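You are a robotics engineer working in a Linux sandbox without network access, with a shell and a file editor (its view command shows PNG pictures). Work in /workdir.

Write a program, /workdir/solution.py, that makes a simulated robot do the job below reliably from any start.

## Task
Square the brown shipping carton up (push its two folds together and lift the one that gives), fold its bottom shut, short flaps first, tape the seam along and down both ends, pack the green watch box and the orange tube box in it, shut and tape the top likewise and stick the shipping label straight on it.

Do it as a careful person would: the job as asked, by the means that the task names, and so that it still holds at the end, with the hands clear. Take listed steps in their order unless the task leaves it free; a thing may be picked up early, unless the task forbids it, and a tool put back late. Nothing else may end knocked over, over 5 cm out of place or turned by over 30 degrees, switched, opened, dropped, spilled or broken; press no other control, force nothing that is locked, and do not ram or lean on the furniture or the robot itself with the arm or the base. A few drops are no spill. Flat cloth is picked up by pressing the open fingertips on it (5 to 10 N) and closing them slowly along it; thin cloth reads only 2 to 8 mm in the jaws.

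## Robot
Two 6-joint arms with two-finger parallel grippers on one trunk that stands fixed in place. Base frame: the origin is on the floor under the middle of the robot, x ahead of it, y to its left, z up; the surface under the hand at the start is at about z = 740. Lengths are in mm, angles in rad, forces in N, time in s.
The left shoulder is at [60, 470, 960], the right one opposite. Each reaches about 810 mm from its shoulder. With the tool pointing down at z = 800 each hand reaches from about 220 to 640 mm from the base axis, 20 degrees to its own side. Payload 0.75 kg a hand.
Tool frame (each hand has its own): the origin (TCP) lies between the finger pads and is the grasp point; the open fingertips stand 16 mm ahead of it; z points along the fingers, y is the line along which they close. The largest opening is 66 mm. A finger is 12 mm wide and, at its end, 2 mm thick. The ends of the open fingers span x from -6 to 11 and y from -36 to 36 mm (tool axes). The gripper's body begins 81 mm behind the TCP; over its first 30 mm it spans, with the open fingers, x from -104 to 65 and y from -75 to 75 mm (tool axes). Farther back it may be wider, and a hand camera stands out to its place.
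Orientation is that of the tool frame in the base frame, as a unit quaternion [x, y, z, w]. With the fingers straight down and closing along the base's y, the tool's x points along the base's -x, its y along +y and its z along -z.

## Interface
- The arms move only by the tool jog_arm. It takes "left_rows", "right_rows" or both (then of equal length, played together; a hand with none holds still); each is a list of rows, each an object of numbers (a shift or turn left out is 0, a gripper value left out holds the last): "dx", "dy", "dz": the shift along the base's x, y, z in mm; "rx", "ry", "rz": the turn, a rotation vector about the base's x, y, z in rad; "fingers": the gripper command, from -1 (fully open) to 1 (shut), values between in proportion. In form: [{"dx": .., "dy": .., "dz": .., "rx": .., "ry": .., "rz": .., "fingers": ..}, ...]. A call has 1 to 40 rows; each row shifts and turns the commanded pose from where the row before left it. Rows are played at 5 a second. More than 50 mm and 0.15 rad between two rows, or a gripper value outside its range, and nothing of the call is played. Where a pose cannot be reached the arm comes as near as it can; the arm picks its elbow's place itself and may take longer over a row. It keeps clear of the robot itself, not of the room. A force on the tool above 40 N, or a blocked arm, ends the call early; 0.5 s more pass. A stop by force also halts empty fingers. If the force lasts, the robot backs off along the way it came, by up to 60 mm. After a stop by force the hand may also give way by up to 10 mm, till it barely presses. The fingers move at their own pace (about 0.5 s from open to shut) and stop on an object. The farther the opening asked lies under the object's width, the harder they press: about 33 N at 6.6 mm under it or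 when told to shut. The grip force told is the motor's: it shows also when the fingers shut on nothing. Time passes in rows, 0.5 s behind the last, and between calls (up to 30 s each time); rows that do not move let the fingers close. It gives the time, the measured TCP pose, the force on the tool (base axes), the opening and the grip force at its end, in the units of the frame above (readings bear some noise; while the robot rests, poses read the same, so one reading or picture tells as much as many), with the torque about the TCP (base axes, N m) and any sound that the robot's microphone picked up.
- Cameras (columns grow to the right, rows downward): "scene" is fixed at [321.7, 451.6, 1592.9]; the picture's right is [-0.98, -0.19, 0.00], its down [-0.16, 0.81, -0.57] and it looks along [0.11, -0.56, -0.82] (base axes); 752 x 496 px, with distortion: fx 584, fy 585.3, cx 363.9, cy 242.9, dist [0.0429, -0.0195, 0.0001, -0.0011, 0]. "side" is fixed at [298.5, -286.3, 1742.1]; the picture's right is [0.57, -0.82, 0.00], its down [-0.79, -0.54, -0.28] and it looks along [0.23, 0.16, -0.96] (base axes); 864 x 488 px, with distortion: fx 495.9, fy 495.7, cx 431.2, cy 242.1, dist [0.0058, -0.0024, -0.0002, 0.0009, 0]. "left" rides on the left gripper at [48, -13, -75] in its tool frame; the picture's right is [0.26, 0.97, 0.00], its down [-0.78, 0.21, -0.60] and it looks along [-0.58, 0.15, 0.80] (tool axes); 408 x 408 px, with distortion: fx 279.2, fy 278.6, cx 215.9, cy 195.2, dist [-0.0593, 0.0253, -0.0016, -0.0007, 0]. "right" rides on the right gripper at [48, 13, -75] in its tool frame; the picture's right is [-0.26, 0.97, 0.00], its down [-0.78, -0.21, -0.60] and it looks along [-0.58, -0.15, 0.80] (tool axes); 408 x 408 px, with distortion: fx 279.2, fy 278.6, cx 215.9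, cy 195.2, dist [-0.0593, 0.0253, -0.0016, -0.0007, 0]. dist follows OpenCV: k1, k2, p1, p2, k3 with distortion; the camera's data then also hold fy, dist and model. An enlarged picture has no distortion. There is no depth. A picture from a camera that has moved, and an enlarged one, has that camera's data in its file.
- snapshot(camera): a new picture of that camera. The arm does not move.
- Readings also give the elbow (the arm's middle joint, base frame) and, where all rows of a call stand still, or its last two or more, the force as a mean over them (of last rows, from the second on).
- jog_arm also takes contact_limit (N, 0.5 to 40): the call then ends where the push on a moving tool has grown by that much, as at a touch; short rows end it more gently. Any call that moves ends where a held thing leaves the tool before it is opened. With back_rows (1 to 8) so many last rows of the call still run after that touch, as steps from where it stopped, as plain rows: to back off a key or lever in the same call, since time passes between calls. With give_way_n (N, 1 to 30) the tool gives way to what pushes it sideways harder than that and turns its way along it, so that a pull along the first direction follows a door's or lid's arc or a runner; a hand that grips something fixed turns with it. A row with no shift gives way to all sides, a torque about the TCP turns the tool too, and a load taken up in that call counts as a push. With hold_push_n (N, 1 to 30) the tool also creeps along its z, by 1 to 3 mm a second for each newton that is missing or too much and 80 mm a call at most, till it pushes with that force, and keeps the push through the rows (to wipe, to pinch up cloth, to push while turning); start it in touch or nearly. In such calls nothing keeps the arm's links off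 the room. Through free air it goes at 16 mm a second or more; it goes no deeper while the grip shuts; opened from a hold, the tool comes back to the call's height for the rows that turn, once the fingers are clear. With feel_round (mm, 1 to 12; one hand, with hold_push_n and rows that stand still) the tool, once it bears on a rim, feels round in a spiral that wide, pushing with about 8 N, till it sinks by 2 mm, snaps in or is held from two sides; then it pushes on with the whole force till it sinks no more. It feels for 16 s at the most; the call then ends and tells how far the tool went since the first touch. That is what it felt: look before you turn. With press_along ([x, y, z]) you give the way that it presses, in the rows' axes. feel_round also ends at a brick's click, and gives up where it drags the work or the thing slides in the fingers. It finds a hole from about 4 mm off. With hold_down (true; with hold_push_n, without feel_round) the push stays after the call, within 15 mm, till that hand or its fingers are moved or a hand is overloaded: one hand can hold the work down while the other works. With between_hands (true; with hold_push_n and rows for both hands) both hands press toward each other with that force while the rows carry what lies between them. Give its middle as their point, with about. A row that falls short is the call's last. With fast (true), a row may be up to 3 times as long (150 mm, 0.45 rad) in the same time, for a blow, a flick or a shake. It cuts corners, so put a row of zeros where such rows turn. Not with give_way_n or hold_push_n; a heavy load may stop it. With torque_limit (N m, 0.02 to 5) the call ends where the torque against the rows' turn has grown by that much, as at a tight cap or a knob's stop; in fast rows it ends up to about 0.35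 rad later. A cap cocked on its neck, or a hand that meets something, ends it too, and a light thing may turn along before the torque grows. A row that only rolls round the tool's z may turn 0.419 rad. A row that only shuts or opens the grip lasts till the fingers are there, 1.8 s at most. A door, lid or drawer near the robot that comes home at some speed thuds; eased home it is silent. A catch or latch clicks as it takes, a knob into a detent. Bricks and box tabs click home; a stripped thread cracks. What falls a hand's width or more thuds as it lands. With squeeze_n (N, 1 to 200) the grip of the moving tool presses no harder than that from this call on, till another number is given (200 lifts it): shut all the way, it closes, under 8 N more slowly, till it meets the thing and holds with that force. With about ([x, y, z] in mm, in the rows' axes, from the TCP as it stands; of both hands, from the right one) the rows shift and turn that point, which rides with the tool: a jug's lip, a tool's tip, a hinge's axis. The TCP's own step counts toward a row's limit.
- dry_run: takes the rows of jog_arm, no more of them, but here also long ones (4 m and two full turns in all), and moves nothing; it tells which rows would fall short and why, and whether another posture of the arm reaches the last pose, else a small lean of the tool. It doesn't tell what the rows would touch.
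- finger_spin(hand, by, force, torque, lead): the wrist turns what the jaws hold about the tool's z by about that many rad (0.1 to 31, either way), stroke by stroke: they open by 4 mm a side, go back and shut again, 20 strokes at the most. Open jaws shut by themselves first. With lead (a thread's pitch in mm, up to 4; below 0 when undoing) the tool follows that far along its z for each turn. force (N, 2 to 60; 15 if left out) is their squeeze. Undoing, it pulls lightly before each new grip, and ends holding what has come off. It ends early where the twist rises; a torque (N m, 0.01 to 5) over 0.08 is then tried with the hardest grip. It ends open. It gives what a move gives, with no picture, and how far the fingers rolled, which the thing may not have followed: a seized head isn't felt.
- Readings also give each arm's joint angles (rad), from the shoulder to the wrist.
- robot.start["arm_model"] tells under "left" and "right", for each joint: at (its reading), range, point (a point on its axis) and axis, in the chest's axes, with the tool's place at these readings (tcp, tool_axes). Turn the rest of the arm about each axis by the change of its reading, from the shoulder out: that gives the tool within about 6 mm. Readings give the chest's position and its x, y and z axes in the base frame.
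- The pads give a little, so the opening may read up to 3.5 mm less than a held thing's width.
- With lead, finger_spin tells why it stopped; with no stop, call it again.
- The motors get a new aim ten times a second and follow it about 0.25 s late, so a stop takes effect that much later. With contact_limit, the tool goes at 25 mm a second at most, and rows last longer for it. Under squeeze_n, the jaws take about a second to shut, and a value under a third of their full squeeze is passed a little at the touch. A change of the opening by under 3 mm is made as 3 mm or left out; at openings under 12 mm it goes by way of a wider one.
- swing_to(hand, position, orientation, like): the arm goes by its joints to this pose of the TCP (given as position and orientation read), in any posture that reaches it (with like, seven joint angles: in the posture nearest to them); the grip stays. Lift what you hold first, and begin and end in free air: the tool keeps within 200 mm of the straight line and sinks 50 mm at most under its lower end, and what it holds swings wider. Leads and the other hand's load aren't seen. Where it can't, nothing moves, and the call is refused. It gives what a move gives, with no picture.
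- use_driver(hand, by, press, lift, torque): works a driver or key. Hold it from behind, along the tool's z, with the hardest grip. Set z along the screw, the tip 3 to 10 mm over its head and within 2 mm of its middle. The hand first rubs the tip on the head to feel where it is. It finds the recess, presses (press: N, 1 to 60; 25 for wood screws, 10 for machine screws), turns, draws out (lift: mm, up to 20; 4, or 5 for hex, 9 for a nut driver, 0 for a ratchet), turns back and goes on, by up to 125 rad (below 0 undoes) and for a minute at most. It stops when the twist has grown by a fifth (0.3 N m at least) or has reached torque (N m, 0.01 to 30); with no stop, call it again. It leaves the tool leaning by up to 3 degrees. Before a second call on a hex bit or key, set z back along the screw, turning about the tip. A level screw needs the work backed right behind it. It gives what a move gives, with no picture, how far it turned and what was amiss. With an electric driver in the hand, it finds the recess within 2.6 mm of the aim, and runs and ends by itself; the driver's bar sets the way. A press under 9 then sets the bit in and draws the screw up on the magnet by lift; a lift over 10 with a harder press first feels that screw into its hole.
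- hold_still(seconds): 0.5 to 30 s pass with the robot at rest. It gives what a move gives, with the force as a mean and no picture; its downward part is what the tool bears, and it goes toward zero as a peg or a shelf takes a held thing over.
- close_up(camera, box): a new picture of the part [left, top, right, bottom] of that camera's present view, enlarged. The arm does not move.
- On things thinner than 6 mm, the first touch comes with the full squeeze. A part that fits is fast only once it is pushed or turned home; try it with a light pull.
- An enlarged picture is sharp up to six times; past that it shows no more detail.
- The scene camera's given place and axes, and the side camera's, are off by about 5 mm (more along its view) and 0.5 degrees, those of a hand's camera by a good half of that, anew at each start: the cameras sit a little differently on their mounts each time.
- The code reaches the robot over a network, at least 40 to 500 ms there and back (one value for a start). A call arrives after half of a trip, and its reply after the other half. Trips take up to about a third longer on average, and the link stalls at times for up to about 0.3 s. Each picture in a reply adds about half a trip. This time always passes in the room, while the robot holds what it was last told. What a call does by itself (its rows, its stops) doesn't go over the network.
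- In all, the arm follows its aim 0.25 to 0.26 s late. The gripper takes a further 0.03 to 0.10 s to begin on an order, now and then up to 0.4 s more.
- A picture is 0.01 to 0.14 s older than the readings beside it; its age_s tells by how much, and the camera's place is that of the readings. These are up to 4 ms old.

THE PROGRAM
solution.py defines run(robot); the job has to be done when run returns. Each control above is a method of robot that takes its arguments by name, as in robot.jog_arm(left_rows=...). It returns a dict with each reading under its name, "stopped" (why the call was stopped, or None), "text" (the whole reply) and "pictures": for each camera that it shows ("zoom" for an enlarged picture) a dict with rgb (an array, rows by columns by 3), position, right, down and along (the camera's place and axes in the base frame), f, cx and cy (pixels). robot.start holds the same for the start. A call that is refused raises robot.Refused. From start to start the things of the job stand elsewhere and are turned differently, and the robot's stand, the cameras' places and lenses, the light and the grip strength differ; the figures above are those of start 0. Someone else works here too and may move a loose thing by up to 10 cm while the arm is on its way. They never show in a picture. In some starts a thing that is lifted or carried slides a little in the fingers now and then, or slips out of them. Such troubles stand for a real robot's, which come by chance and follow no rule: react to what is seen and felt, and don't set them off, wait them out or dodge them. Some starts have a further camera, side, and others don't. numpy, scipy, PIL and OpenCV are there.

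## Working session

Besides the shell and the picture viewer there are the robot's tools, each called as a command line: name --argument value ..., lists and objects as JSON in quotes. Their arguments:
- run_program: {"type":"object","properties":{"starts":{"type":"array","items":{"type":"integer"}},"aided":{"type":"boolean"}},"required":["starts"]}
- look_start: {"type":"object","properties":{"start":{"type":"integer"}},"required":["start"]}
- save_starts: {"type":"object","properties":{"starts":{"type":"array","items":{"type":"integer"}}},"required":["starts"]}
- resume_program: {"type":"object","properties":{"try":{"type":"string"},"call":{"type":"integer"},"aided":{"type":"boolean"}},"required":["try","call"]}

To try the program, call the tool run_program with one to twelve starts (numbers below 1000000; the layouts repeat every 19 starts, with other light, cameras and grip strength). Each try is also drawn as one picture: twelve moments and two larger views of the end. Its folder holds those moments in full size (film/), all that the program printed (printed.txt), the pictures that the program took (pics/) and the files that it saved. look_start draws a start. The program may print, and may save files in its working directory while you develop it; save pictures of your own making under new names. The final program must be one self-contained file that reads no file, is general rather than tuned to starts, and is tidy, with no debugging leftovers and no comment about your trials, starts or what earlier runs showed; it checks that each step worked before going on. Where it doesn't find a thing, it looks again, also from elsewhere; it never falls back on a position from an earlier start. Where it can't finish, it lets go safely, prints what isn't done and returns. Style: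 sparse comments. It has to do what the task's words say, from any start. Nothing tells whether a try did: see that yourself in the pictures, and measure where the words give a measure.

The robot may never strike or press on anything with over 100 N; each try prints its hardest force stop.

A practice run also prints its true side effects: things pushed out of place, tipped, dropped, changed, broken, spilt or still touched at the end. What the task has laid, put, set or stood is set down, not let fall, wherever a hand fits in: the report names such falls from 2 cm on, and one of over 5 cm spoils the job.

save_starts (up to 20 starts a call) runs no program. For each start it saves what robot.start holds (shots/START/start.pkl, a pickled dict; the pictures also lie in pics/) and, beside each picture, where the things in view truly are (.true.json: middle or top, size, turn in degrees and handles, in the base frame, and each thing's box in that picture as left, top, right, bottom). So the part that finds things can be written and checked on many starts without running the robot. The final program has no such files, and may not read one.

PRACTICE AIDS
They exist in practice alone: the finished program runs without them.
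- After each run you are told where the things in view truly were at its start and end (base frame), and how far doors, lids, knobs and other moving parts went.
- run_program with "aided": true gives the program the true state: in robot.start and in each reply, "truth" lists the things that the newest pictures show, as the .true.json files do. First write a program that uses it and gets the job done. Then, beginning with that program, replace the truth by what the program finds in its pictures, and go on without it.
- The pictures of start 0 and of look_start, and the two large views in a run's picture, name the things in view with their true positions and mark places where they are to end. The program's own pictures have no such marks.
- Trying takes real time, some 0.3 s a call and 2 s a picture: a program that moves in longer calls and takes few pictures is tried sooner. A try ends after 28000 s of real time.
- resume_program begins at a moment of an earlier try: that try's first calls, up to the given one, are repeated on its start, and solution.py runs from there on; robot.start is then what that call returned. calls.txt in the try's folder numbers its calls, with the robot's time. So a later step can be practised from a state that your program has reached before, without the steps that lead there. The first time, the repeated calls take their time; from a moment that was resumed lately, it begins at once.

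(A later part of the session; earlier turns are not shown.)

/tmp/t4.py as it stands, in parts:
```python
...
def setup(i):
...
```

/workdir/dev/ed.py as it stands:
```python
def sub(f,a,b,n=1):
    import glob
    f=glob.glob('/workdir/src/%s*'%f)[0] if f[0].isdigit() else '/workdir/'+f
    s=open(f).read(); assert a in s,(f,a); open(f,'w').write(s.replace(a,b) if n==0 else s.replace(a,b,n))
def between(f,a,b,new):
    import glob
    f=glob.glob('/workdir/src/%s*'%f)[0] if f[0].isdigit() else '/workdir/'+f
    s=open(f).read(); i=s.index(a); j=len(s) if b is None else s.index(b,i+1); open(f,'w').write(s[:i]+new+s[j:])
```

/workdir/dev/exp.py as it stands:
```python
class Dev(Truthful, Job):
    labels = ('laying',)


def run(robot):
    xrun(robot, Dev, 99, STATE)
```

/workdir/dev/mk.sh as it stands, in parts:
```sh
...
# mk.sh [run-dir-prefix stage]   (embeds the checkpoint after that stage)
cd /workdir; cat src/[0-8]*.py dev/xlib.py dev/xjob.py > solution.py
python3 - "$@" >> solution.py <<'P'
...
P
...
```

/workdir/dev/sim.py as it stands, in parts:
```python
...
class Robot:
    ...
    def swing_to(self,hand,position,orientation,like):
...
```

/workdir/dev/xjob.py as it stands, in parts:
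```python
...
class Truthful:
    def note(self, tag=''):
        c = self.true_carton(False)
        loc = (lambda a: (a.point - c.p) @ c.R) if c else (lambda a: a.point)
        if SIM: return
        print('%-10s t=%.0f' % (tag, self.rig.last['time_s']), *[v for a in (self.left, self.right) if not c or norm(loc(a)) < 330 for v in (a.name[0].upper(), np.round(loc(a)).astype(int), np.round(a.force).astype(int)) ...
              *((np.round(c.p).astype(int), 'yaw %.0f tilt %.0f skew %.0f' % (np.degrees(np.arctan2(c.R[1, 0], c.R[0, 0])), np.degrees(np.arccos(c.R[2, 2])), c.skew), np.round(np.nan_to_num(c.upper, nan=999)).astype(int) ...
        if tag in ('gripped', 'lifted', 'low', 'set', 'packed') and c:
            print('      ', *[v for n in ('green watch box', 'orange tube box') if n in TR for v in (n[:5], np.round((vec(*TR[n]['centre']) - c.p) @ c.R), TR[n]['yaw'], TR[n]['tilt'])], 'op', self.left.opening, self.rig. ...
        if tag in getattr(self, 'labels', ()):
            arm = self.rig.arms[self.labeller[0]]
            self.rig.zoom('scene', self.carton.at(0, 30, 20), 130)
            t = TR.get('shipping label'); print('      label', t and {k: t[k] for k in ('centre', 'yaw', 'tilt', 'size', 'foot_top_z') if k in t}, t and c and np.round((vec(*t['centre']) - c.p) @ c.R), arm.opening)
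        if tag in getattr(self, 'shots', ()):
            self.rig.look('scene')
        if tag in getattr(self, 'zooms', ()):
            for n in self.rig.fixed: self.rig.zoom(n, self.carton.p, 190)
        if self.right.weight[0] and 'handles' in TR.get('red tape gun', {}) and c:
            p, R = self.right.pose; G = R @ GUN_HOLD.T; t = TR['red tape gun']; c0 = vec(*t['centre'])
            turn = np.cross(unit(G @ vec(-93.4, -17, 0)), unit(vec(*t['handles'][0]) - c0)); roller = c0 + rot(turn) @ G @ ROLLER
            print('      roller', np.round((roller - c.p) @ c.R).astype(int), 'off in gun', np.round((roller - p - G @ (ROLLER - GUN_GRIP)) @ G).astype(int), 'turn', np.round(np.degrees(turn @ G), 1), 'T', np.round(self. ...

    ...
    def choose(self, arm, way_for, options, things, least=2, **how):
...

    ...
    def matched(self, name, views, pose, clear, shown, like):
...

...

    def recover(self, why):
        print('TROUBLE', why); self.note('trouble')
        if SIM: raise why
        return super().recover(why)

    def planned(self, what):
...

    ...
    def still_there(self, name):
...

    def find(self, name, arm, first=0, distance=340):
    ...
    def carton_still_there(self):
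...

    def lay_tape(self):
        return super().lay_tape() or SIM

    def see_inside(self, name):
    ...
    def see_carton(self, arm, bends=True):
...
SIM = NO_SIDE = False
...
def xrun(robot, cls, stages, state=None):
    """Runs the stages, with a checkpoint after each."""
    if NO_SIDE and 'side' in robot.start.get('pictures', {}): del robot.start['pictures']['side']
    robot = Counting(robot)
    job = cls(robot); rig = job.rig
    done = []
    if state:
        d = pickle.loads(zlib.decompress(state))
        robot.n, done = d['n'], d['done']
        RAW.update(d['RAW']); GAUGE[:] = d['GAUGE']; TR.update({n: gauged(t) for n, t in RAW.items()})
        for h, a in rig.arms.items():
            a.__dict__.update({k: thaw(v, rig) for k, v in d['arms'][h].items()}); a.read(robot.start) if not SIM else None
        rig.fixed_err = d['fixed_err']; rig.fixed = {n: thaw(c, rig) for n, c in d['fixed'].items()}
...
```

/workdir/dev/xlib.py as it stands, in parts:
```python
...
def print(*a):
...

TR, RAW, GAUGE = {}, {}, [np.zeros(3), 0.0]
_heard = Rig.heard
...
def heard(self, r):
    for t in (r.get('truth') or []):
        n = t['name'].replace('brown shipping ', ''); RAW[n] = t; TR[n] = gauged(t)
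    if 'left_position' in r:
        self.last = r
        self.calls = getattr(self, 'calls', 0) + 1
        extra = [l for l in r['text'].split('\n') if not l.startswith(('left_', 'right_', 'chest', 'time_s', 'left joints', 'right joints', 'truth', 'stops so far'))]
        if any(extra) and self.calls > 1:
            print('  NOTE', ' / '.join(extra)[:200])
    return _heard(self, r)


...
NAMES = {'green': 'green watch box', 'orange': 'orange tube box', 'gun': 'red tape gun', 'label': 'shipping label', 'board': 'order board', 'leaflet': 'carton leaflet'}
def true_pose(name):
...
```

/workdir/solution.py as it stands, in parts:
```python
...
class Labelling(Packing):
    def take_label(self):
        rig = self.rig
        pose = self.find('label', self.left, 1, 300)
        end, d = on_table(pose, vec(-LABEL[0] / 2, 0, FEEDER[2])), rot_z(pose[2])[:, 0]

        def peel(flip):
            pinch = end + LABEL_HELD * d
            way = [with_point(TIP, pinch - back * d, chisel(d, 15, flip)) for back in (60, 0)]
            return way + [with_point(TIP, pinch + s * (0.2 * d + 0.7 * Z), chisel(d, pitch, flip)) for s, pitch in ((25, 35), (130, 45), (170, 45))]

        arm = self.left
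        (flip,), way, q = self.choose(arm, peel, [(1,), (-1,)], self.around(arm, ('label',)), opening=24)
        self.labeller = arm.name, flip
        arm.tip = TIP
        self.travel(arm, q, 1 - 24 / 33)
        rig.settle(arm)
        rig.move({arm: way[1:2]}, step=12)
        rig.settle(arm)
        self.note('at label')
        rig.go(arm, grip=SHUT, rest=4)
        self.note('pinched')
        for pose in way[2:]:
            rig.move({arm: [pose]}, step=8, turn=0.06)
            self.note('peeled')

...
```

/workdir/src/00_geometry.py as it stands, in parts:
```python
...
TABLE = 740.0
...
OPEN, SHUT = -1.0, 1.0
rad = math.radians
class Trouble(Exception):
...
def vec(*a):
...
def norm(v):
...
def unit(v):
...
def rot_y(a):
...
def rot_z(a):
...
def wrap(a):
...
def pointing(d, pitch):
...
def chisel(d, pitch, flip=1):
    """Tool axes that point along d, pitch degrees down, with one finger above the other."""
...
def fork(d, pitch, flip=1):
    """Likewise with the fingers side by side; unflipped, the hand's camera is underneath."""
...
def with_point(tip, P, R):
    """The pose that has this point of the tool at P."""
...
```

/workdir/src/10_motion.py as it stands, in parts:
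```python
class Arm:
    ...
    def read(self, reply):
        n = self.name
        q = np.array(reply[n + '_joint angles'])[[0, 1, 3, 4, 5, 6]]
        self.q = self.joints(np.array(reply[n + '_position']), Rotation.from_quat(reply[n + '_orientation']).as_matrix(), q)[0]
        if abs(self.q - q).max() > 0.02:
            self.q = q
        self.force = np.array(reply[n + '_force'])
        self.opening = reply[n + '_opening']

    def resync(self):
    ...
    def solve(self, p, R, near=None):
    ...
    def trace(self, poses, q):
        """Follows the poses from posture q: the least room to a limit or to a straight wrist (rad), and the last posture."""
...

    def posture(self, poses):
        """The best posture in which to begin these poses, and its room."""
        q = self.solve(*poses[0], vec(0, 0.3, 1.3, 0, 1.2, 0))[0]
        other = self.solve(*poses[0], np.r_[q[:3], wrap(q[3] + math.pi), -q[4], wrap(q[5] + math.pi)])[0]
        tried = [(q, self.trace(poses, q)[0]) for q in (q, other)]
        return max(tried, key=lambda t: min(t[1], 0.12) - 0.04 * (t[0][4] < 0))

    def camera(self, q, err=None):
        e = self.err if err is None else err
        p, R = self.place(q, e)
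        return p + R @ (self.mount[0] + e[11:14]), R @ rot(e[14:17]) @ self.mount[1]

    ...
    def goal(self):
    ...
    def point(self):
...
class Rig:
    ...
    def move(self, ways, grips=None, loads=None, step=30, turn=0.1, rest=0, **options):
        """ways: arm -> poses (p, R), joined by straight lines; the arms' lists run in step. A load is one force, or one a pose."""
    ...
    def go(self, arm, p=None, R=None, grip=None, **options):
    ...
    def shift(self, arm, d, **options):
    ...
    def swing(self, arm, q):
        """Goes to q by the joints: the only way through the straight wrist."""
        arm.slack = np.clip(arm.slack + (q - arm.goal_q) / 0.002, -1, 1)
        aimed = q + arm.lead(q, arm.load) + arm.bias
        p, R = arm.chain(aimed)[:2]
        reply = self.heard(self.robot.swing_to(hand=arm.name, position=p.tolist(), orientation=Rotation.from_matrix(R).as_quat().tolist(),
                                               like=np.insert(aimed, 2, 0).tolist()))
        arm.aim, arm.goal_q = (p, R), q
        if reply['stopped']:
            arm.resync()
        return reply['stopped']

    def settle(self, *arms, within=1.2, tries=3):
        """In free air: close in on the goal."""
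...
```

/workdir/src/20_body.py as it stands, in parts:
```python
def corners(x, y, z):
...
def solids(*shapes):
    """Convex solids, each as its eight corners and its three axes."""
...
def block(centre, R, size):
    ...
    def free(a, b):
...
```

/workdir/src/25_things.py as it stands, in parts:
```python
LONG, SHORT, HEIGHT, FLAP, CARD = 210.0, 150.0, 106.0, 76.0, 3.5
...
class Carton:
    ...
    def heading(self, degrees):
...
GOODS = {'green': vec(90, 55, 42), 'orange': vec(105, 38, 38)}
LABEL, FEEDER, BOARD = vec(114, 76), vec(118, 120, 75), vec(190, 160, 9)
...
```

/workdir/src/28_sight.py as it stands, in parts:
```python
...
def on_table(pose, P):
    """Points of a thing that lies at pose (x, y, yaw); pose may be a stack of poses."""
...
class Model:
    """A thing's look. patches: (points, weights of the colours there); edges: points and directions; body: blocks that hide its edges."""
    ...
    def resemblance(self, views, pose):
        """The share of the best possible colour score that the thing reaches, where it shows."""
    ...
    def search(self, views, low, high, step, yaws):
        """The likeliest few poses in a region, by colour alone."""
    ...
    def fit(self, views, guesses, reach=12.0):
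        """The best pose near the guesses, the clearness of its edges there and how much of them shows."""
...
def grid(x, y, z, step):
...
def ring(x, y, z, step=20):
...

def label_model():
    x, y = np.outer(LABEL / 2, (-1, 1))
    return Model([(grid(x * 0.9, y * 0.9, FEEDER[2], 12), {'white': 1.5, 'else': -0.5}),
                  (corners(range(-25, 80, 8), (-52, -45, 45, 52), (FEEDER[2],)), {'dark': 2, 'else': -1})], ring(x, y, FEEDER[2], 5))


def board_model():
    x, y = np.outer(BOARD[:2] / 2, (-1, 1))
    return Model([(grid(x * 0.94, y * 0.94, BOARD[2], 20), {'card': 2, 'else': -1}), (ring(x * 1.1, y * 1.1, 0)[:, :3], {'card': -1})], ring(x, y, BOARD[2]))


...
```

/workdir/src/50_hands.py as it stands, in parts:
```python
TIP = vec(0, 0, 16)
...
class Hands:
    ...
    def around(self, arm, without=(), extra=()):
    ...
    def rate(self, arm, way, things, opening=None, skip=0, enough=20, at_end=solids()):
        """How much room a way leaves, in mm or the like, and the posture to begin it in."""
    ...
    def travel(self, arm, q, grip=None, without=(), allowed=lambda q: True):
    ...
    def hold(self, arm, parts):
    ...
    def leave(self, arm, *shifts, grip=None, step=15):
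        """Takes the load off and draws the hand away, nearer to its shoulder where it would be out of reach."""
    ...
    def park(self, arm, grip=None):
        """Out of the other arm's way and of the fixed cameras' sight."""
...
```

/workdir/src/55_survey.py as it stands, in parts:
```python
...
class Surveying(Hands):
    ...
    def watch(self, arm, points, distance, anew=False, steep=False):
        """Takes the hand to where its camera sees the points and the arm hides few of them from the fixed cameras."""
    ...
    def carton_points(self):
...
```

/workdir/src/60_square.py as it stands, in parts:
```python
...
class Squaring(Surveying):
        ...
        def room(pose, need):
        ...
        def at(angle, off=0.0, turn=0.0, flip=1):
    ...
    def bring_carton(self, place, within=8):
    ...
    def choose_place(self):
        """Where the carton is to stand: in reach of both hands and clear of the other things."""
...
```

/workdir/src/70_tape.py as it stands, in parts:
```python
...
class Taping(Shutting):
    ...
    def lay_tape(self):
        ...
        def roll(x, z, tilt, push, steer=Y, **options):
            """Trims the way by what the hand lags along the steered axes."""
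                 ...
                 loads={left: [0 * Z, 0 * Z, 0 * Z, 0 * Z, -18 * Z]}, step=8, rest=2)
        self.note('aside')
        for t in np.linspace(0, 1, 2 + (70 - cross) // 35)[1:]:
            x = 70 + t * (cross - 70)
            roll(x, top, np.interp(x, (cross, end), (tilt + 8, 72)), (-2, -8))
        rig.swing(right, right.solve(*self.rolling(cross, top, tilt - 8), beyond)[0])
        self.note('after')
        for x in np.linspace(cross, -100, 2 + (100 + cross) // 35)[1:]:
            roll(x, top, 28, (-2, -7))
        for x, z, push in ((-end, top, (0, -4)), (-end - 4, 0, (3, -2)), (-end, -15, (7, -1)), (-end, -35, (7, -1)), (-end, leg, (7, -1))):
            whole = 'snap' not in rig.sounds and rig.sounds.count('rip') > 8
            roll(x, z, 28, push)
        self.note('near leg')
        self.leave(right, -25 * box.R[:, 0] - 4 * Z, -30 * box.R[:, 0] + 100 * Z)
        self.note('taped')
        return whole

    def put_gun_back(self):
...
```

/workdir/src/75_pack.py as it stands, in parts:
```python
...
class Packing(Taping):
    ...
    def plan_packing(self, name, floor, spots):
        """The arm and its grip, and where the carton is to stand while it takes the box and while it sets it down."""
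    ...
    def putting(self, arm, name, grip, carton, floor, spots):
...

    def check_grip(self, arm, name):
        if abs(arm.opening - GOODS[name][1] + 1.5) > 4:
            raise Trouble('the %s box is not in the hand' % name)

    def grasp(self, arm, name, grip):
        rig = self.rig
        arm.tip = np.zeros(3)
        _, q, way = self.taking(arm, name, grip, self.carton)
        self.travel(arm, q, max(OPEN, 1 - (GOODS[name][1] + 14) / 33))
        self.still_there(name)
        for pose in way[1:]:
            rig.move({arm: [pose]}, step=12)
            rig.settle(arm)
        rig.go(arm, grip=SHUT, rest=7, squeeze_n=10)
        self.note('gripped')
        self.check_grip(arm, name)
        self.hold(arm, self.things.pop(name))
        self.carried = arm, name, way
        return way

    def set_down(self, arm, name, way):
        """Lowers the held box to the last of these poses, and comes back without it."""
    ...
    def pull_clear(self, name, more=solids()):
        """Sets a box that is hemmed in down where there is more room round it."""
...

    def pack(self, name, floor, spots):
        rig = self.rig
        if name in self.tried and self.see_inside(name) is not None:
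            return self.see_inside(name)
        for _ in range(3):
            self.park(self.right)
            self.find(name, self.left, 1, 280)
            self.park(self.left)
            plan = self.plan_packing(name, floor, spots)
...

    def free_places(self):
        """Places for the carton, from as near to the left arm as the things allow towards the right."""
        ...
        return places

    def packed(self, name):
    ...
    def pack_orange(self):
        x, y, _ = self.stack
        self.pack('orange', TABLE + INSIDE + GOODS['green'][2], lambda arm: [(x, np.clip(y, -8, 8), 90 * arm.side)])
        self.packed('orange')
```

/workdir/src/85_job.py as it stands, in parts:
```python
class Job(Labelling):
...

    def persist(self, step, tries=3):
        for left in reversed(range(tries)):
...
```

View /workdir/start0/pics/000_scene.png

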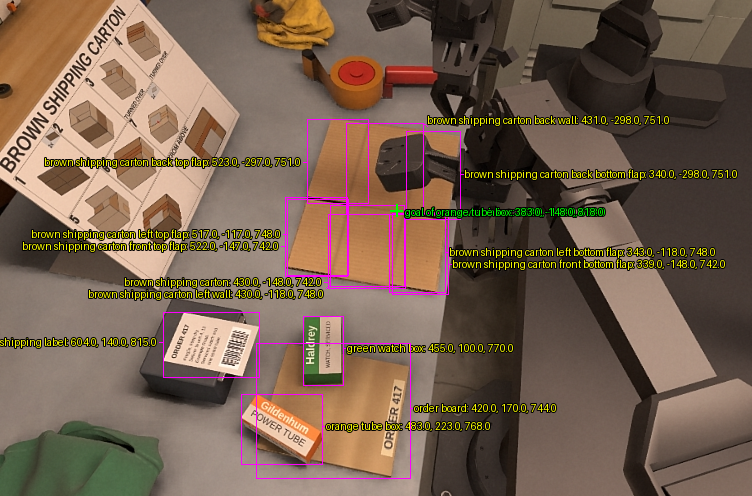

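```bash
cd /workdir; cat > src/80_label.py <<'P'


LABEL_HELD, LABEL_ASIDE = 12.0, 38.0


def label_grip(P, d, pitch, turn, flip):
    """The pads lie square to the label; the hand may come in from a side."""
    return with_point(TIP, P, chisel(d, pitch, flip) @ rot_y(flip * rad(turn)))


class Labelling(Packing):
    def lowering(self, turn, flip):
        """The label's far end touches first, and the rest follows."""
        d, far = self.carton.R[:, 0], self.carton.at(LABEL[0] / 2, LABEL_ASIDE, CARD)
        steps = ((45, 54, 40), (45, 54, 0), (42, 45, 0), (38, 30, 0), (36, 15, 0), (36, 7, 0))
        return [label_grip(far - (LABEL[0] - LABEL_HELD) * pointing(d, slope) + up * Z, d, pitch, turn, flip) for pitch, slope, up in steps]

    def take_label(self):
        rig, left = self.rig, self.left
        pose = self.find('label', left, 1, 300)
        pinch, d = on_table(pose, vec(LABEL_HELD - LABEL[0] / 2, 0, FEEDER[2])), rot_z(pose[2])[:, 0]

        def peel(turn, flip):
            p, R = label_grip(pinch, d, 15, turn, flip)
            way = [label_grip(pinch + s * (0.2 * d + 0.7 * Z), d, pitch, turn, flip) for s, pitch in ((25, 35), (130, 45), (170, 45))]
            return [(p - 50 * unit(R[:, 2] * (1, 1, 0)), R), (p, R)] + way + self.lowering(turn, flip)

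        option, way, q = self.choose(left, peel, [(t, f) for t in (0, -15, -30, 15, -45, 30, -58) for f in (1, -1)],
                                     self.around(left, ('label',), [self.things['label'][:1]]), opening=[24] * 2 + [0] * 9, enough=8)
        left.tip = TIP
        self.travel(left, q, 1 - 24 / 33)
        self.still_there('label')
        rig.settle(left)
        rig.move({left: way[1:2]}, step=12)
        rig.settle(left)
        self.note('at label')
        rig.go(left, grip=SHUT, rest=4)
        self.note('pinched')
        rig.move({left: way[2:5]}, step=8, turn=0.06)
        self.note('peeled')
        self.hold(left, block(left.point + 55 * pointing(d, 54), chisel(d, 54), (LABEL[1], 12, LABEL[0] - 14)))
        rig.move({left: [(None, None)]})
        return option

    def lay_label(self, option):
        rig, left, right = self.rig, self.left, self.right
        self.see_carton(right, False)
        box, way = self.carton, self.lowering(*option)
        rig.move({left: [(way[0][0] + 25 * Z, way[0][1]), way[0]]}, step=20)
        rig.settle(left)
        self.note('laying')
        for pose in way[1:]:
            rig.move({left: [pose]}, step=6)
            rig.settle(left, tries=1)
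        left.held = solids()
        self.note('laying')

        def press(heading, flip, x=35, over=40):
            return [with_point(TIP, box.at(x, LABEL_ASIDE, CARD + up), fork(box.heading(heading), 75, flip)) for up in (over, 0)]

        right.tip = TIP
        option, pressing, q = self.choose(right, press, [(h, f) for h in (90, 120, 150) for f in (1, -1)], self.around(right, ('carton',)), opening=0)
        self.travel(right, q, SHUT)
        rig.move({right: pressing[1:]}, loads={right: -10 * Z}, step=8, rest=3)
        rig.go(left, grip=0.6, rest=3)
        rig.shift(left, -30 * box.R[:, 0] + 2 * Z, step=5)
        self.note('laying')
        self.leave(left, 60 * Z - 30 * box.R[:, 0])
        self.park(left)
        for x in (0, -38):
            rig.move({right: [(right.goal[0] + 12 * Z, None)]}, loads={right: 0 * Z})
            rig.move({right: press(*option, x, 12)}, loads={right: [0 * Z, -10 * Z]}, step=8, rest=3)
        self.leave(right, 60 * Z)
        self.note('laying')

    def label_askew(self):
        """The label's angle to the seam in degrees, or None if it is not on the carton."""
        box = self.carton
        model = label_model(box.p[2] + CARD - TABLE)
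        for attempt in range(2):
            self.watch(self.right, self.carton_points(), 350, attempt > 0)
            views = self.views(self.carton_points())
            pose, clear, shown = model.fit(views, model.search(views, box.p - 70, box.p + 70, 10, box.yaw + np.radians(range(-40, 41, 8))), 15)
            like = model.resemblance(views, pose)
            self.matched('label', views, pose, clear, shown, like)
            if clear > 0.3 and like > 0.2:
                return math.degrees(wrap(pose[2] - box.yaw))
        return None

    def label(self):
        if 'label' not in self.tried or self.label_askew() is None:
            self.park(self.right)
            option = self.take_label()
            self.tried.add('label')
            self.lay_label(option)
        askew = self.label_askew()
        self.planned(('askew', askew))
        if askew is None or abs(askew) > 8:
            raise Trouble('the label does not lie straight on the carton')
P
python3 - <<'P'
exec(open('/workdir/dev/ed.py').read())
between('28','def label_model','def board_model','''def label_model(z=FEEDER[2]):
    """On its dark feeder, or higher up on the carton."""
    x, y = np.outer(LABEL / 2, (-1, 1))
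    round_it = (corners(range(-25, 80, 8), (-52, -45, 45, 52), (z,)), {'dark': 2, 'else': -1}) if z == FEEDER[2] else (ring(x * 1.15, y * 1.2, z)[:, :3], {'brown': 1, 'else': -0.5})
    return Model([(grid(x * 0.9, y * 0.9, z, 12), {'white': 1.5, 'else': -0.5}), round_it], ring(x, y, z, 5))


''')
sub('80',"        rig.move({left: [(None, None)]})\n","")
sub('dev/xjob.py',"    def lay_tape(self):","    def label_askew(self):\n        return 0 if SIM else super().label_askew()\n\n    def lay_tape(self):")
sub('dev/xjob.py',"            arm = self.rig.arms[self.labeller[0]]\n","            arm = self.left\n")
P
dev/mk.sh; dev/simall; for i in $(seq 0 18); do echo "$i: $(grep -E 'peel|GAVE|Error' /tmp/sim_$i.log | tr '\n' ' ' | cut -c1-200) $(tail -1 /tmp/sim_$i.log | cut -c1-50)"; done
```

```text
0:   choose left peel room 8.0 (0, 1) [ 0.94  0.79  1.82 -2.    1.03  1.07]  == end t=830 calls 391 cpu 11
1:   choose left peel room 8.0 (-15, -1) [ 1.19  0.88  1.6   1.52 -1.21  0.95]  == end t=838 calls 400 cpu 12
2:   choose left peel room 8.0 (0, 1) [ 0.83  0.74  1.97 -2.28  1.    1.23]  == end t=781 calls 377 cpu 10
3:   choose left peel room 8.0 (-15, 1) [ 0.89  0.82  1.75 -2.32  0.88  1.22]  == end t=852 calls 402 cpu 12
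4: GAVE UP the flat carton could not be brought within reach  GAVE UP the flat carton could not be brought withi
5:   choose left peel room 8.0 (-15, 1) [ 0.98  0.76  1.91 -2.15  1.03  1.24]  == end t=820 calls 384 cpu 10
6:   choose left peel room 8.0 (0, 1) [ 0.86  0.73  1.98 -2.14  1.05  1.2 ]  == end t=812 calls 392 cpu 11
7:   choose left peel room 8.0 (0, 1) [ 0.99  0.72  2.01 -2.04  1.1   1.19]  == end t=808 calls 384 cpu 10
8:   choose left peel room 4.5 (-30, -1) [ 1.02  0.84  1.74  0.78 -0.9   1.31]  == end t=881 calls 410 cpu 18
9:   choose left peel room 8.0 (-15, 1) [ 1.    0.75  1.95 -2.13  1.05  1.25]  == end t=811 calls 393 cpu 11
10:   choose left peel room 8.0 (0, 1) [ 1.04  0.78  1.86 -1.71  1.19  1.05]  == end t=810 calls 388 cpu 10
11:   choose left peel room -0.7 (-15, 1) [ 1.14  0.74  1.99 -2.08  1.09  1.26] GAVE UP the left hand has no room  GAVE UP the left hand has no room
12:   choose left peel room 8.0 (0, 1) [ 0.8   0.76  1.89 -2.42  0.91  1.24]  == end t=775 calls 377 cpu 10
13:   choose left peel room 8.0 (-15, 1) [ 1.02  0.77  1.89 -2.05  1.05  1.2 ]  == end t=837 calls 399 cpu 11
14:   choose left peel room 8.0 (-15, 1) [ 0.83  0.79  1.82 -2.44  0.89  1.3 ]  == end t=865 calls 408 cpu 13
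15:   choose left peel room -6.9 (-58, -1) [ 0.22  1.05  1.32  1.71  1.25 -0.57] GAVE UP the left hand has no room  GAVE UP the left hand has no room
16:   choose left peel room -100.0 (0, 1) [ 0.63  0.63  2.34 -2.73  1.15  1.5 ] GAVE UP the left hand has no room  GAVE UP the left hand has no room
17:   choose left peel room 8.0 (0, 1) [ 0.98  0.83  1.72 -1.89  1.05  0.99]  == end t=847 calls 400 cpu 11
18:   choose left peel room 8.0 (0, 1) [ 0.87  0.68  2.13 -2.42  1.06  1.35]  == end t=810 calls 378 cpu 10
```

```bash
cd /workdir; cat > /tmp/t7.py <<'P'
exec(open('/tmp/t4.py').read().split("if __name__")[0])
np.set_printoptions(precision=2)
for i in (11,15,16,8,4):
    job=setup(i); job.carton.upper[:]=90; del job.things['green'],job.things['orange']; job.park
    pose=job.poses['label']; print('layout',i,pose,job.place)
    pinch, d = on_table(pose, vec(LABEL_HELD - LABEL[0] / 2, 0, FEEDER[2])), rot_z(pose[2])[:, 0]
    for arm in (job.left,job.right):
      for turn in (30,15,0,-15,-30,-45,-60):
        for flip in (1,-1):
            p, R = label_grip(pinch, d, 15, turn, flip)
            way = [(p - 50 * unit(R[:, 2] * (1, 1, 0)), R), (p, R)]+[label_grip(pinch + s * (0.2 * d + 0.7 * Z), d, pitch, turn, flip) for s, pitch in ((25, 35), (130, 45), (170, 45))]
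            T=job.around(arm,('label','arm'),[job.things['label'][:1]])
            a=job.rate(arm,way,T,opening=24); b=job.rate(arm,job.lowering(turn,flip),T,opening=0)
            if a[0]>-30 or arm is job.left: print('  ',arm.name,turn,flip,'%.0f'%a[0],a[1][3:],'%.0f'%b[0],b[1][3:])
P
python3 /tmp/t7.py
```

```text
layout 11 [511.    82.     0.05] [370. -95.   0.]
   left 30 1 -100 [-1.25  1.68  0.4 ] -101 [-0.94  2.03 -0.38]
   left 30 -1 -100 [ 1.89 -1.68  0.4 ] -101 [-0.94  2.03  2.76]
   left 15 1 -37 [-1.39  1.39  0.68] -100 [-0.85  1.82 -0.38]
   left 15 -1 -17 [ 1.75 -1.39  0.68] -100 [-0.85  1.82  2.76]
   left 0 1 -29 [-1.67  1.19  0.95] 11 [-0.77  1.34 -0.18]
   left 0 -1 -1 [ 1.47 -1.19  0.95] 11 [ 2.37 -1.34 -0.18]
   left -15 1 -1 [-2.08  1.09  1.26] 10 [-0.79  0.92 -0.08]
   left -15 -1 -1 [ 1.06 -1.09  1.26] 10 [ 2.36 -0.92 -0.08]
   left -30 1 -100 [-2.59  1.1   1.55] 5 [-0.85  0.52 -0.01]
   left -30 -1 -100 [ 0.56 -1.1   1.55] 5 [ 2.29 -0.52 -0.01]
   left -45 1 -100 [ 0.03 -1.19 -1.39] -100 [-1.2   0.12  0.31]
   left -45 -1 -100 [ 0.03 -1.19  1.75] -100 [-1.2   0.12 -2.83]
   left -60 1 -1 [-0.47 -1.25 -1.25] -8 [-0.72 -0.3  -0.24]
   left -60 -1 -1 [ 2.67  1.25 -1.25] -8 [-0.72 -0.3   2.9 ]
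   right 15 -1 -21 [-1.87  0.93  0.86] 10 [-0.89  0.73  0.03]
layout 15 [617.    81.    -0.44] [399. -95.   0.]
   left 30 1 -23 [-1.79  1.09  0.72] -101 [-0.94  2.   -0.41]
   left 30 -1 11 [ 1.36 -1.09  0.72] -101 [-0.94  2.    2.73]
   left 15 1 11 [-2.21  0.93  1.04] -100 [-0.84  1.78 -0.41]
   left 15 -1 11 [ 0.94 -0.93  1.04] -100 [-0.84  1.78  2.73]
   left 0 1 -100 [-2.74  0.87  1.39] 11 [-0.76  1.34 -0.25]
   left 0 -1 -100 [ 0.4  -0.87  1.39] 11 [ 2.39 -1.34 -0.25]
   left -15 1 -100 [-0.18 -0.88 -1.42] 10 [-0.75  0.91 -0.15]
   left -15 -1 -100 [ 2.96  0.88 -1.42] 10 [ 2.39 -0.91 -0.15]
   left -30 1 11 [-0.72 -0.94 -1.11] 5 [-0.77  0.5  -0.12]
   left -30 -1 11 [ 2.42  0.94 -1.11] 5 [ 2.37 -0.5  -0.12]
   left -45 1 10 [-1.16 -1.07 -0.81] -100 [-0.73  0.09 -0.19]
   left -45 -1 10 [ 1.98  1.07 -0.81] -100 [ 2.41 -0.09 -0.19]
   left -60 1 8 [-1.47 -1.28 -0.53] -8 [-0.92 -0.31 -0.05]
   left -60 -1 8 [ 1.67  1.28 -0.53] -8 [ 2.22  0.31 -0.05]
layout 16 [577.   234.    -0.24] [370. -95.   0.]
   left 30 1 11 [-1.79  1.22  1.01] -101 [-0.94  2.03 -0.39]
   left 30 -1 11 [ 1.35 -1.22  1.01] -101 [-0.94  2.03  2.76]
   left 15 1 11 [-2.21  1.14  1.27] -100 [-0.85  1.82 -0.38]
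   left 15 -1 11 [ 0.93 -1.14  1.27] -100 [-0.85  1.82  2.76]
   left 0 1 -100 [-2.73  1.15  1.5 ] 11 [-0.77  1.35 -0.18]
   left 0 -1 -100 [ 0.41 -1.15  1.5 ] 11 [ 2.37 -1.35 -0.18]
   left -15 1 -100 [-0.15 -1.18 -1.48] 10 [-0.78  0.92 -0.08]
   left -15 -1 -100 [ 3.    1.18 -1.48] 10 [ 2.36 -0.92 -0.08]
   left -30 1 11 [-0.68 -1.19 -1.31] 5 [-0.85  0.52 -0.01]
   left -30 -1 11 [ 2.46  1.19 -1.31] 5 [ 2.29 -0.52 -0.01]
   left -45 1 10 [-1.13 -1.24 -1.09] -100 [-1.2   0.12  0.31]
   left -45 -1 10 [ 2.01  1.24 -1.09] -100 [-1.2   0.12 -2.83]
   left -60 1 8 [-1.46 -1.37 -0.86] -8 [-0.72 -0.3  -0.24]
   left -60 -1 8 [ 1.68  1.37 -0.86] -8 [-0.72 -0.3   2.9 ]
layout 8 [566.    10.     0.12] [ 370. -125.    0.]
   left 30 1 -101 [-1.3   1.8   0.07] -101 [-0.94  2.04 -0.37]
   left 30 -1 -101 [-1.3   1.8  -3.07] -101 [-0.94  2.04  2.77]
   left 15 1 -101 [-1.32  1.55  0.08] -101 [-0.85  1.82 -0.37]
   left 15 -1 -101 [-1.32  1.55 -3.06] -101 [-0.85  1.82  2.78]
   left 0 1 -33 [-1.51  1.2   0.57] 9 [-0.75  1.5  -0.3 ]
   left 0 -1 -16 [ 1.64 -1.2   0.57] 9 [ 2.39 -1.5  -0.3 ]
   left -15 1 -34 [-1.86  0.99  0.93] 10 [-0.75  1.   -0.14]
   left -15 -1 0 [ 1.28 -0.99  0.93] 10 [ 2.39 -1.   -0.14]
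   left -30 1 -8 [-2.36  0.9   1.31] 5 [-0.8   0.58 -0.06]
   left -30 -1 5 [ 0.78 -0.9   1.31] 5 [ 2.34 -0.58 -0.06]
   left -45 1 -100 [ 0.22 -0.92 -1.49] -100 [-0.97  0.17  0.09]
   left -45 -1 -101 [ 0.22 -0.92  1.66] -100 [-0.97  0.17 -3.05]
   left -60 1 -1 [-0.3  -1.   -1.21] -100 [-0.72 -0.24 -0.21]
   left -60 -1 -1 [ 2.85  1.   -1.21] -100 [-0.72 -0.24  2.93]
   right 0 -1 -21 [-1.79  1.    0.79] 11 [-0.86  1.04  0.01]
layout 4 [517.  -24.   -0.3] [ 370. -185.    0.]
   left 30 1 -100 [-1.39  1.42  0.34] -102 [-0.93  2.04 -0.34]
   left 30 -1 -100 [ 1.75 -1.42  0.34] -102 [-0.93  2.04  2.8 ]
   left 15 1 -19 [-1.62  1.15  0.66] -101 [-0.84  1.82 -0.34]
   left 15 -1 6 [ 1.52 -1.15  0.66] -101 [-0.84  1.82  2.81]
   left 0 1 11 [-2.01  0.97  0.99] -101 [-0.76  1.58 -0.35]
   left 0 -1 11 [ 1.13 -0.97  0.99] -101 [-0.76  1.58  2.79]
   left -15 1 1 [-2.53  0.9   1.35] 1 [-0.65  1.3  -0.37]
   left -15 -1 1 [ 0.61 -0.9   1.35] 1 [ 2.49 -1.3  -0.37]
   left -30 1 -100 [ 0.05 -0.92 -1.46] 5 [-0.68  0.72 -0.2 ]
   left -30 -1 -102 [ 0.05 -0.92  1.68] 5 [ 2.46 -0.72 -0.2 ]
   left -45 1 9 [-0.48 -0.99 -1.18] -100 [-0.69  0.29 -0.18]
   left -45 -1 9 [ 2.66  0.99 -1.18] -100 [ 2.45 -0.29 -0.18]
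   left -60 1 8 [-0.93 -1.09 -0.92] -100 [-0.94 -0.12  0.04]
   left -60 -1 8 [ 2.21  1.09 -0.92] -100 [2.2  0.12 0.04]
   right 30 -1 -9 [-2.    1.05  1.17] -100 [-0.97  0.19 -0.02]
   right 15 1 -19 [ 1.54 -1.19  0.83] 10 [ 2.21 -0.6   0.02]
   right 15 -1 6 [-1.6   1.19  0.83] 10 [-0.94  0.6   0.02]
   right 0 1 5 [ 1.8  -1.44  0.5 ] 11 [ 2.25 -0.96  0.03]
   right 0 -1 5 [-1.35  1.44  0.5 ] 11 [-0.89  0.96  0.03]
```

```bash
cd /workdir; python3 - <<'P'
exec(open('/workdir/dev/ed.py').read())
between('10','    def posture(self, poses):','    def camera(self','''    def postures(self, poses):
        """The two postures in which these poses can be begun, each with its room."""
        q = self.solve(*poses[0], vec(0, 0.3, 1.3, 0, 1.2, 0))[0]
        other = self.solve(*poses[0], np.r_[q[:3], wrap(q[3] + math.pi), -q[4], wrap(q[5] + math.pi)])[0]
        return [(q, self.trace(poses, q)[0]) for q in (q, other)]

    def posture(self, poses):
        return max(self.postures(poses), key=lambda t: min(t[1], 0.12) - 0.04 * (t[0][4] < 0))

''')
between('80','        def peel(turn, flip):','        rig.go(left, grip=SHUT','''        def peel(tilt, turn, flip):
            p, R = label_grip(pinch, d, tilt, turn, flip)
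            before = p - 32 * unit(R[:, 2] * (1, 1, 0))
            way = [label_grip(pinch + s * (0.2 * d + 0.7 * Z), d, pitch, turn, flip) for s, pitch in ((25, 35), (130, 45), (170, 45))]
            return [(before + 45 * Z, R), (before, R), (p, R)] + way

        grips = [(turn, flip) for turn in (0, -15, -8, -22, -30, 8, -38) for flip in (1, -1) if left.posture(self.lowering(turn, flip))[1] > 0.02]
        option, way, q = self.choose(left, peel, [(tilt, *grip) for tilt in (15, 24) for grip in grips],
                                     self.around(left, ('label',), [self.things['label'][:1]]), opening=[24] * 3 + [0] * 3, enough=10)
        left.tip = TIP
        self.travel(left, q, 1 - 24 / 33)
        self.still_there('label')
        for pose in way[1:3]:
            rig.move({left: [pose]}, step=12)
            rig.settle(left)
        self.note('at label')
''')
sub('80',"rig.move({left: way[2:5]}, step=8, turn=0.06)","rig.move({left: way[3:]}, step=8, turn=0.06)")
sub('80',"        return option\n","        return option[1:]\n")
sub('80',"        rig.move({left: [(way[0][0] + 25 * Z, way[0][1]), way[0]]}, step=20)\n","        self.travel(left, min(left.postures(way), key=lambda t: abs(t[0] - left.goal_q).sum() + 20 * (t[1] < 0))[0])\n")
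sub('75',"        self.packed('orange')\n","        self.packed('orange')\n        self.choose_place()\n")
P
grep -n "def best" -A14 src/50_hands.py | head -5; dev/mk.sh; dev/simall "1 8 11 15 16 3"; for i in 1 8 11 15 16 3; do echo "$i: $(grep -E 'peel|GAVE|Error' /tmp/sim_$i.log | tr '\n' ' ' | cut -c1-200) $(tail -1 /tmp/sim_$i.log | cut -c1-50)"; done
```

```text
37:    def best(self, arm, way_for, options, things, **how):
38-        """The earliest option whose way leaves ample room, else the roomiest: the room, the option, its way and its posture."""
39-        best, top = None, -1e9
40-        for i, option in enumerate(options):
41-            way = way_for(*option)
1:   choose left peel room 10.0 (15, -30, -1) [ 1.09  0.67  1.88 -2.    1.04 -1.99]  == end t=852 calls 402 cpu 13
8:   choose left peel room 10.0 (15, -22, -1) [ 1.05  0.79  1.6   1.11 -0.86  0.98]  == end t=882 calls 411 cpu 20
11:   choose left peel room 10.0 (15, -22, 1) [ 1.05  0.59  2.06 -2.28  0.98  1.3 ]  == end t=806 calls 385 cpu 13
15:   choose left peel room 10.0 (15, -22, -1) [ 0.5   0.67  1.87  2.66  0.77 -1.2 ]  == end t=820 calls 390 cpu 12
16:   choose left peel room 10.0 (15, -22, -1) [ 0.28  0.49  2.32  2.73  1.02 -1.34]  == end t=799 calls 392 cpu 11
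3:   choose left peel room 10.0 (15, -15, 1) [ 0.87  0.73  1.71 -2.27  0.78  1.1 ]  == end t=852 calls 403 cpu 12
```

```bash
cd /workdir; python3 - <<'P'
exec(open('/workdir/dev/ed.py').read())
sub('10',"""        reply = self.heard(self.robot.swing_to(hand=arm.name, position=p.tolist(), orientation=Rotation.from_matrix(R).as_quat().tolist(),
                                               like=np.insert(aimed, 2, 0).tolist()))
""","""        try:
            reply = self.heard(self.robot.swing_to(hand=arm.name, position=p.tolist(), orientation=Rotation.from_matrix(R).as_quat().tolist(),
                                                   like=np.insert(aimed, 2, 0).tolist()))
        except self.robot.Refused as why:
            raise Trouble('the %s wrist cannot swing over (%s)' % (arm.name, why))
""")
sub('10',"        self.opening = reply[n + '_opening']\n","        self.opening, self.squeeze = reply[n + '_opening'], reply[n + '_grip_force']\n")
between('75','    def check_grip','    def grasp','''    def holds(self, arm, name):
        return abs(arm.opening - GOODS[name][1] + 1.5) < 4

    def check_grip(self, arm, name):
        if not self.holds(arm, name):
            raise Trouble('the %s box is not in the hand' % name)

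''')
between('75','    def pack(self, name','    def free_places','''    def pick(self, name, floor, spots):
        for _ in range(3):
            self.park(self.right)
            self.find(name, self.left, 1, 280)
            self.park(self.left)
            plan = self.plan_packing(name, floor, spots)
            if plan:
                break
            self.pull_clear(name)
        else:
            raise Trouble('no hand can put the %s box into the carton' % name)
        arm, self.grip, aside, under = plan
        self.under = None if under is aside else under.pose
        self.bring_carton(aside.pose)
        way = self.grasp(arm, name, self.grip)
        self.tried.add(name)
        self.rig.move({arm: way[:1]}, step=15, rest=3)
        self.note('lifted')

    def pack(self, name, floor, spots):
        if not self.carried:
            spot = self.see_inside(name) if name in self.tried else None
            if spot is not None:
                return spot
            self.pick(name, floor, spots)
        arm = self.carried[0]
        self.check_grip(arm, name)
        if self.under is not None:
            self.travel(arm, arm.solve(vec(340, 260, 980), arm.goal[1])[0])
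            self.check_grip(arm, name)
            self.bring_carton(self.under)
        room, q, way, arm.held = self.putting(arm, name, self.grip, self.carton, floor, spots(arm))
        if room < -4:
            self.under = self.under if self.under is not None or arm is self.right else self.free_places()[0]
            raise Trouble('the %s box does not go in' % name)
        self.travel(arm, q)
        self.check_grip(arm, name)
        self.carton_still_there()
        self.rig.settle(arm)
        self.set_down(arm, name, way)
        self.park(self.left)
        spot = self.see_inside(name)
        if spot is None:
            raise Trouble('the %s box is not in the carton' % name)
        return spot

''')
between('85','    def recover(self, why)','    def persist','''    def free(self, arm):
        """Takes a hand off the work. It keeps a box that it carries, and puts the gun back."""
        if self.carried and self.carried[0] is arm:
            if self.holds(*self.carried[:2]):
                return self.leave(arm, max(0, TABLE + 230 - arm.point[2]) * Z)
            self.carried = None
        if arm.weight[0] and arm.opening > 15:
            self.leave(arm, 60 * Z)
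            return self.put_gun_back()
        arm.weight, arm.held = (0.0, arm.weight[1]), solids()
        if arm.point[2] < TABLE + 280:
            grip = {arm: max(OPEN, 1 - (arm.opening + 20) / 33)} if arm.opening > 1 and arm.squeeze > 3 else None
            self.rig.move({arm: [(None, None)]}, grip, {arm: 0 * Z}, rest=2, squeeze_n=200)
            self.leave(arm, 15 * Z - 30 * arm.goal[1][:, 2], 70 * Z - 60 * arm.goal[1][:, 2])

    def recover(self, why):
        for arm in (self.right, self.left):
            self.free(arm)
        empty = [arm for arm in (self.left, self.right) if not len(arm.held)]
        for arm in empty:
            self.park(arm)
        if self.carton:
            self.see_carton(empty[-1])

''')
sub('70',"roll(x, top, 28, (-2, -7))","roll(x, top, min(28, tilt - 10), (-2, -7))")
sub('dev/xlib.py',"    if 'left_position' in r:\n","""    for k, n in NAMES.items():
        job = JOBS and JOBS[0]
        if job and k in job.things and k in job.poses and n in TR and any(t['name'] == n for t in r.get('truth') or []):
            d = true_pose(k)[:2] - job.poses[k][:2]
            if norm(d) > 14 and (k, tuple(np.round(d / 10))) not in JOBS:
                JOBS.append((k, tuple(np.round(d / 10)))); print('  MOVED', k, np.round(d), 'yaw', round(TR[n]['yaw']), 'tilt', TR[n].get('tilt'), 'z', TR[n]['centre'][2], 't=%.0f' % self.last['time_s'])
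    if 'left_position' in r:
""")
sub('dev/xlib.py',"TR, RAW, GAUGE = ","JOBS = []\nTR, RAW, GAUGE = ")
sub('dev/xjob.py',"job = cls(robot); rig = job.rig","job = cls(robot); rig = job.rig; JOBS.append(job)")
P
grep -n "tilt - 10\|28, push" src/70_tape.py; dev/mk.sh; dev/simall "0 9"; tail -n2 /tmp/sim_0.log /tmp/sim_9.log; grep -n "crossing" -B1 -A3 /tmp/sim_0.log | head
```

```text
96:            roll(x, top, min(28, tilt - 10), (-2, -7))
99:            roll(x, z, 28, push)
==> /tmp/sim_0.log <==
  planned ('askew', 0)
== end t=830 calls 392 cpu 10

==> /tmp/sim_9.log <==
  planned ('askew', 0)
== end t=811 calls 394 cpu 10
```

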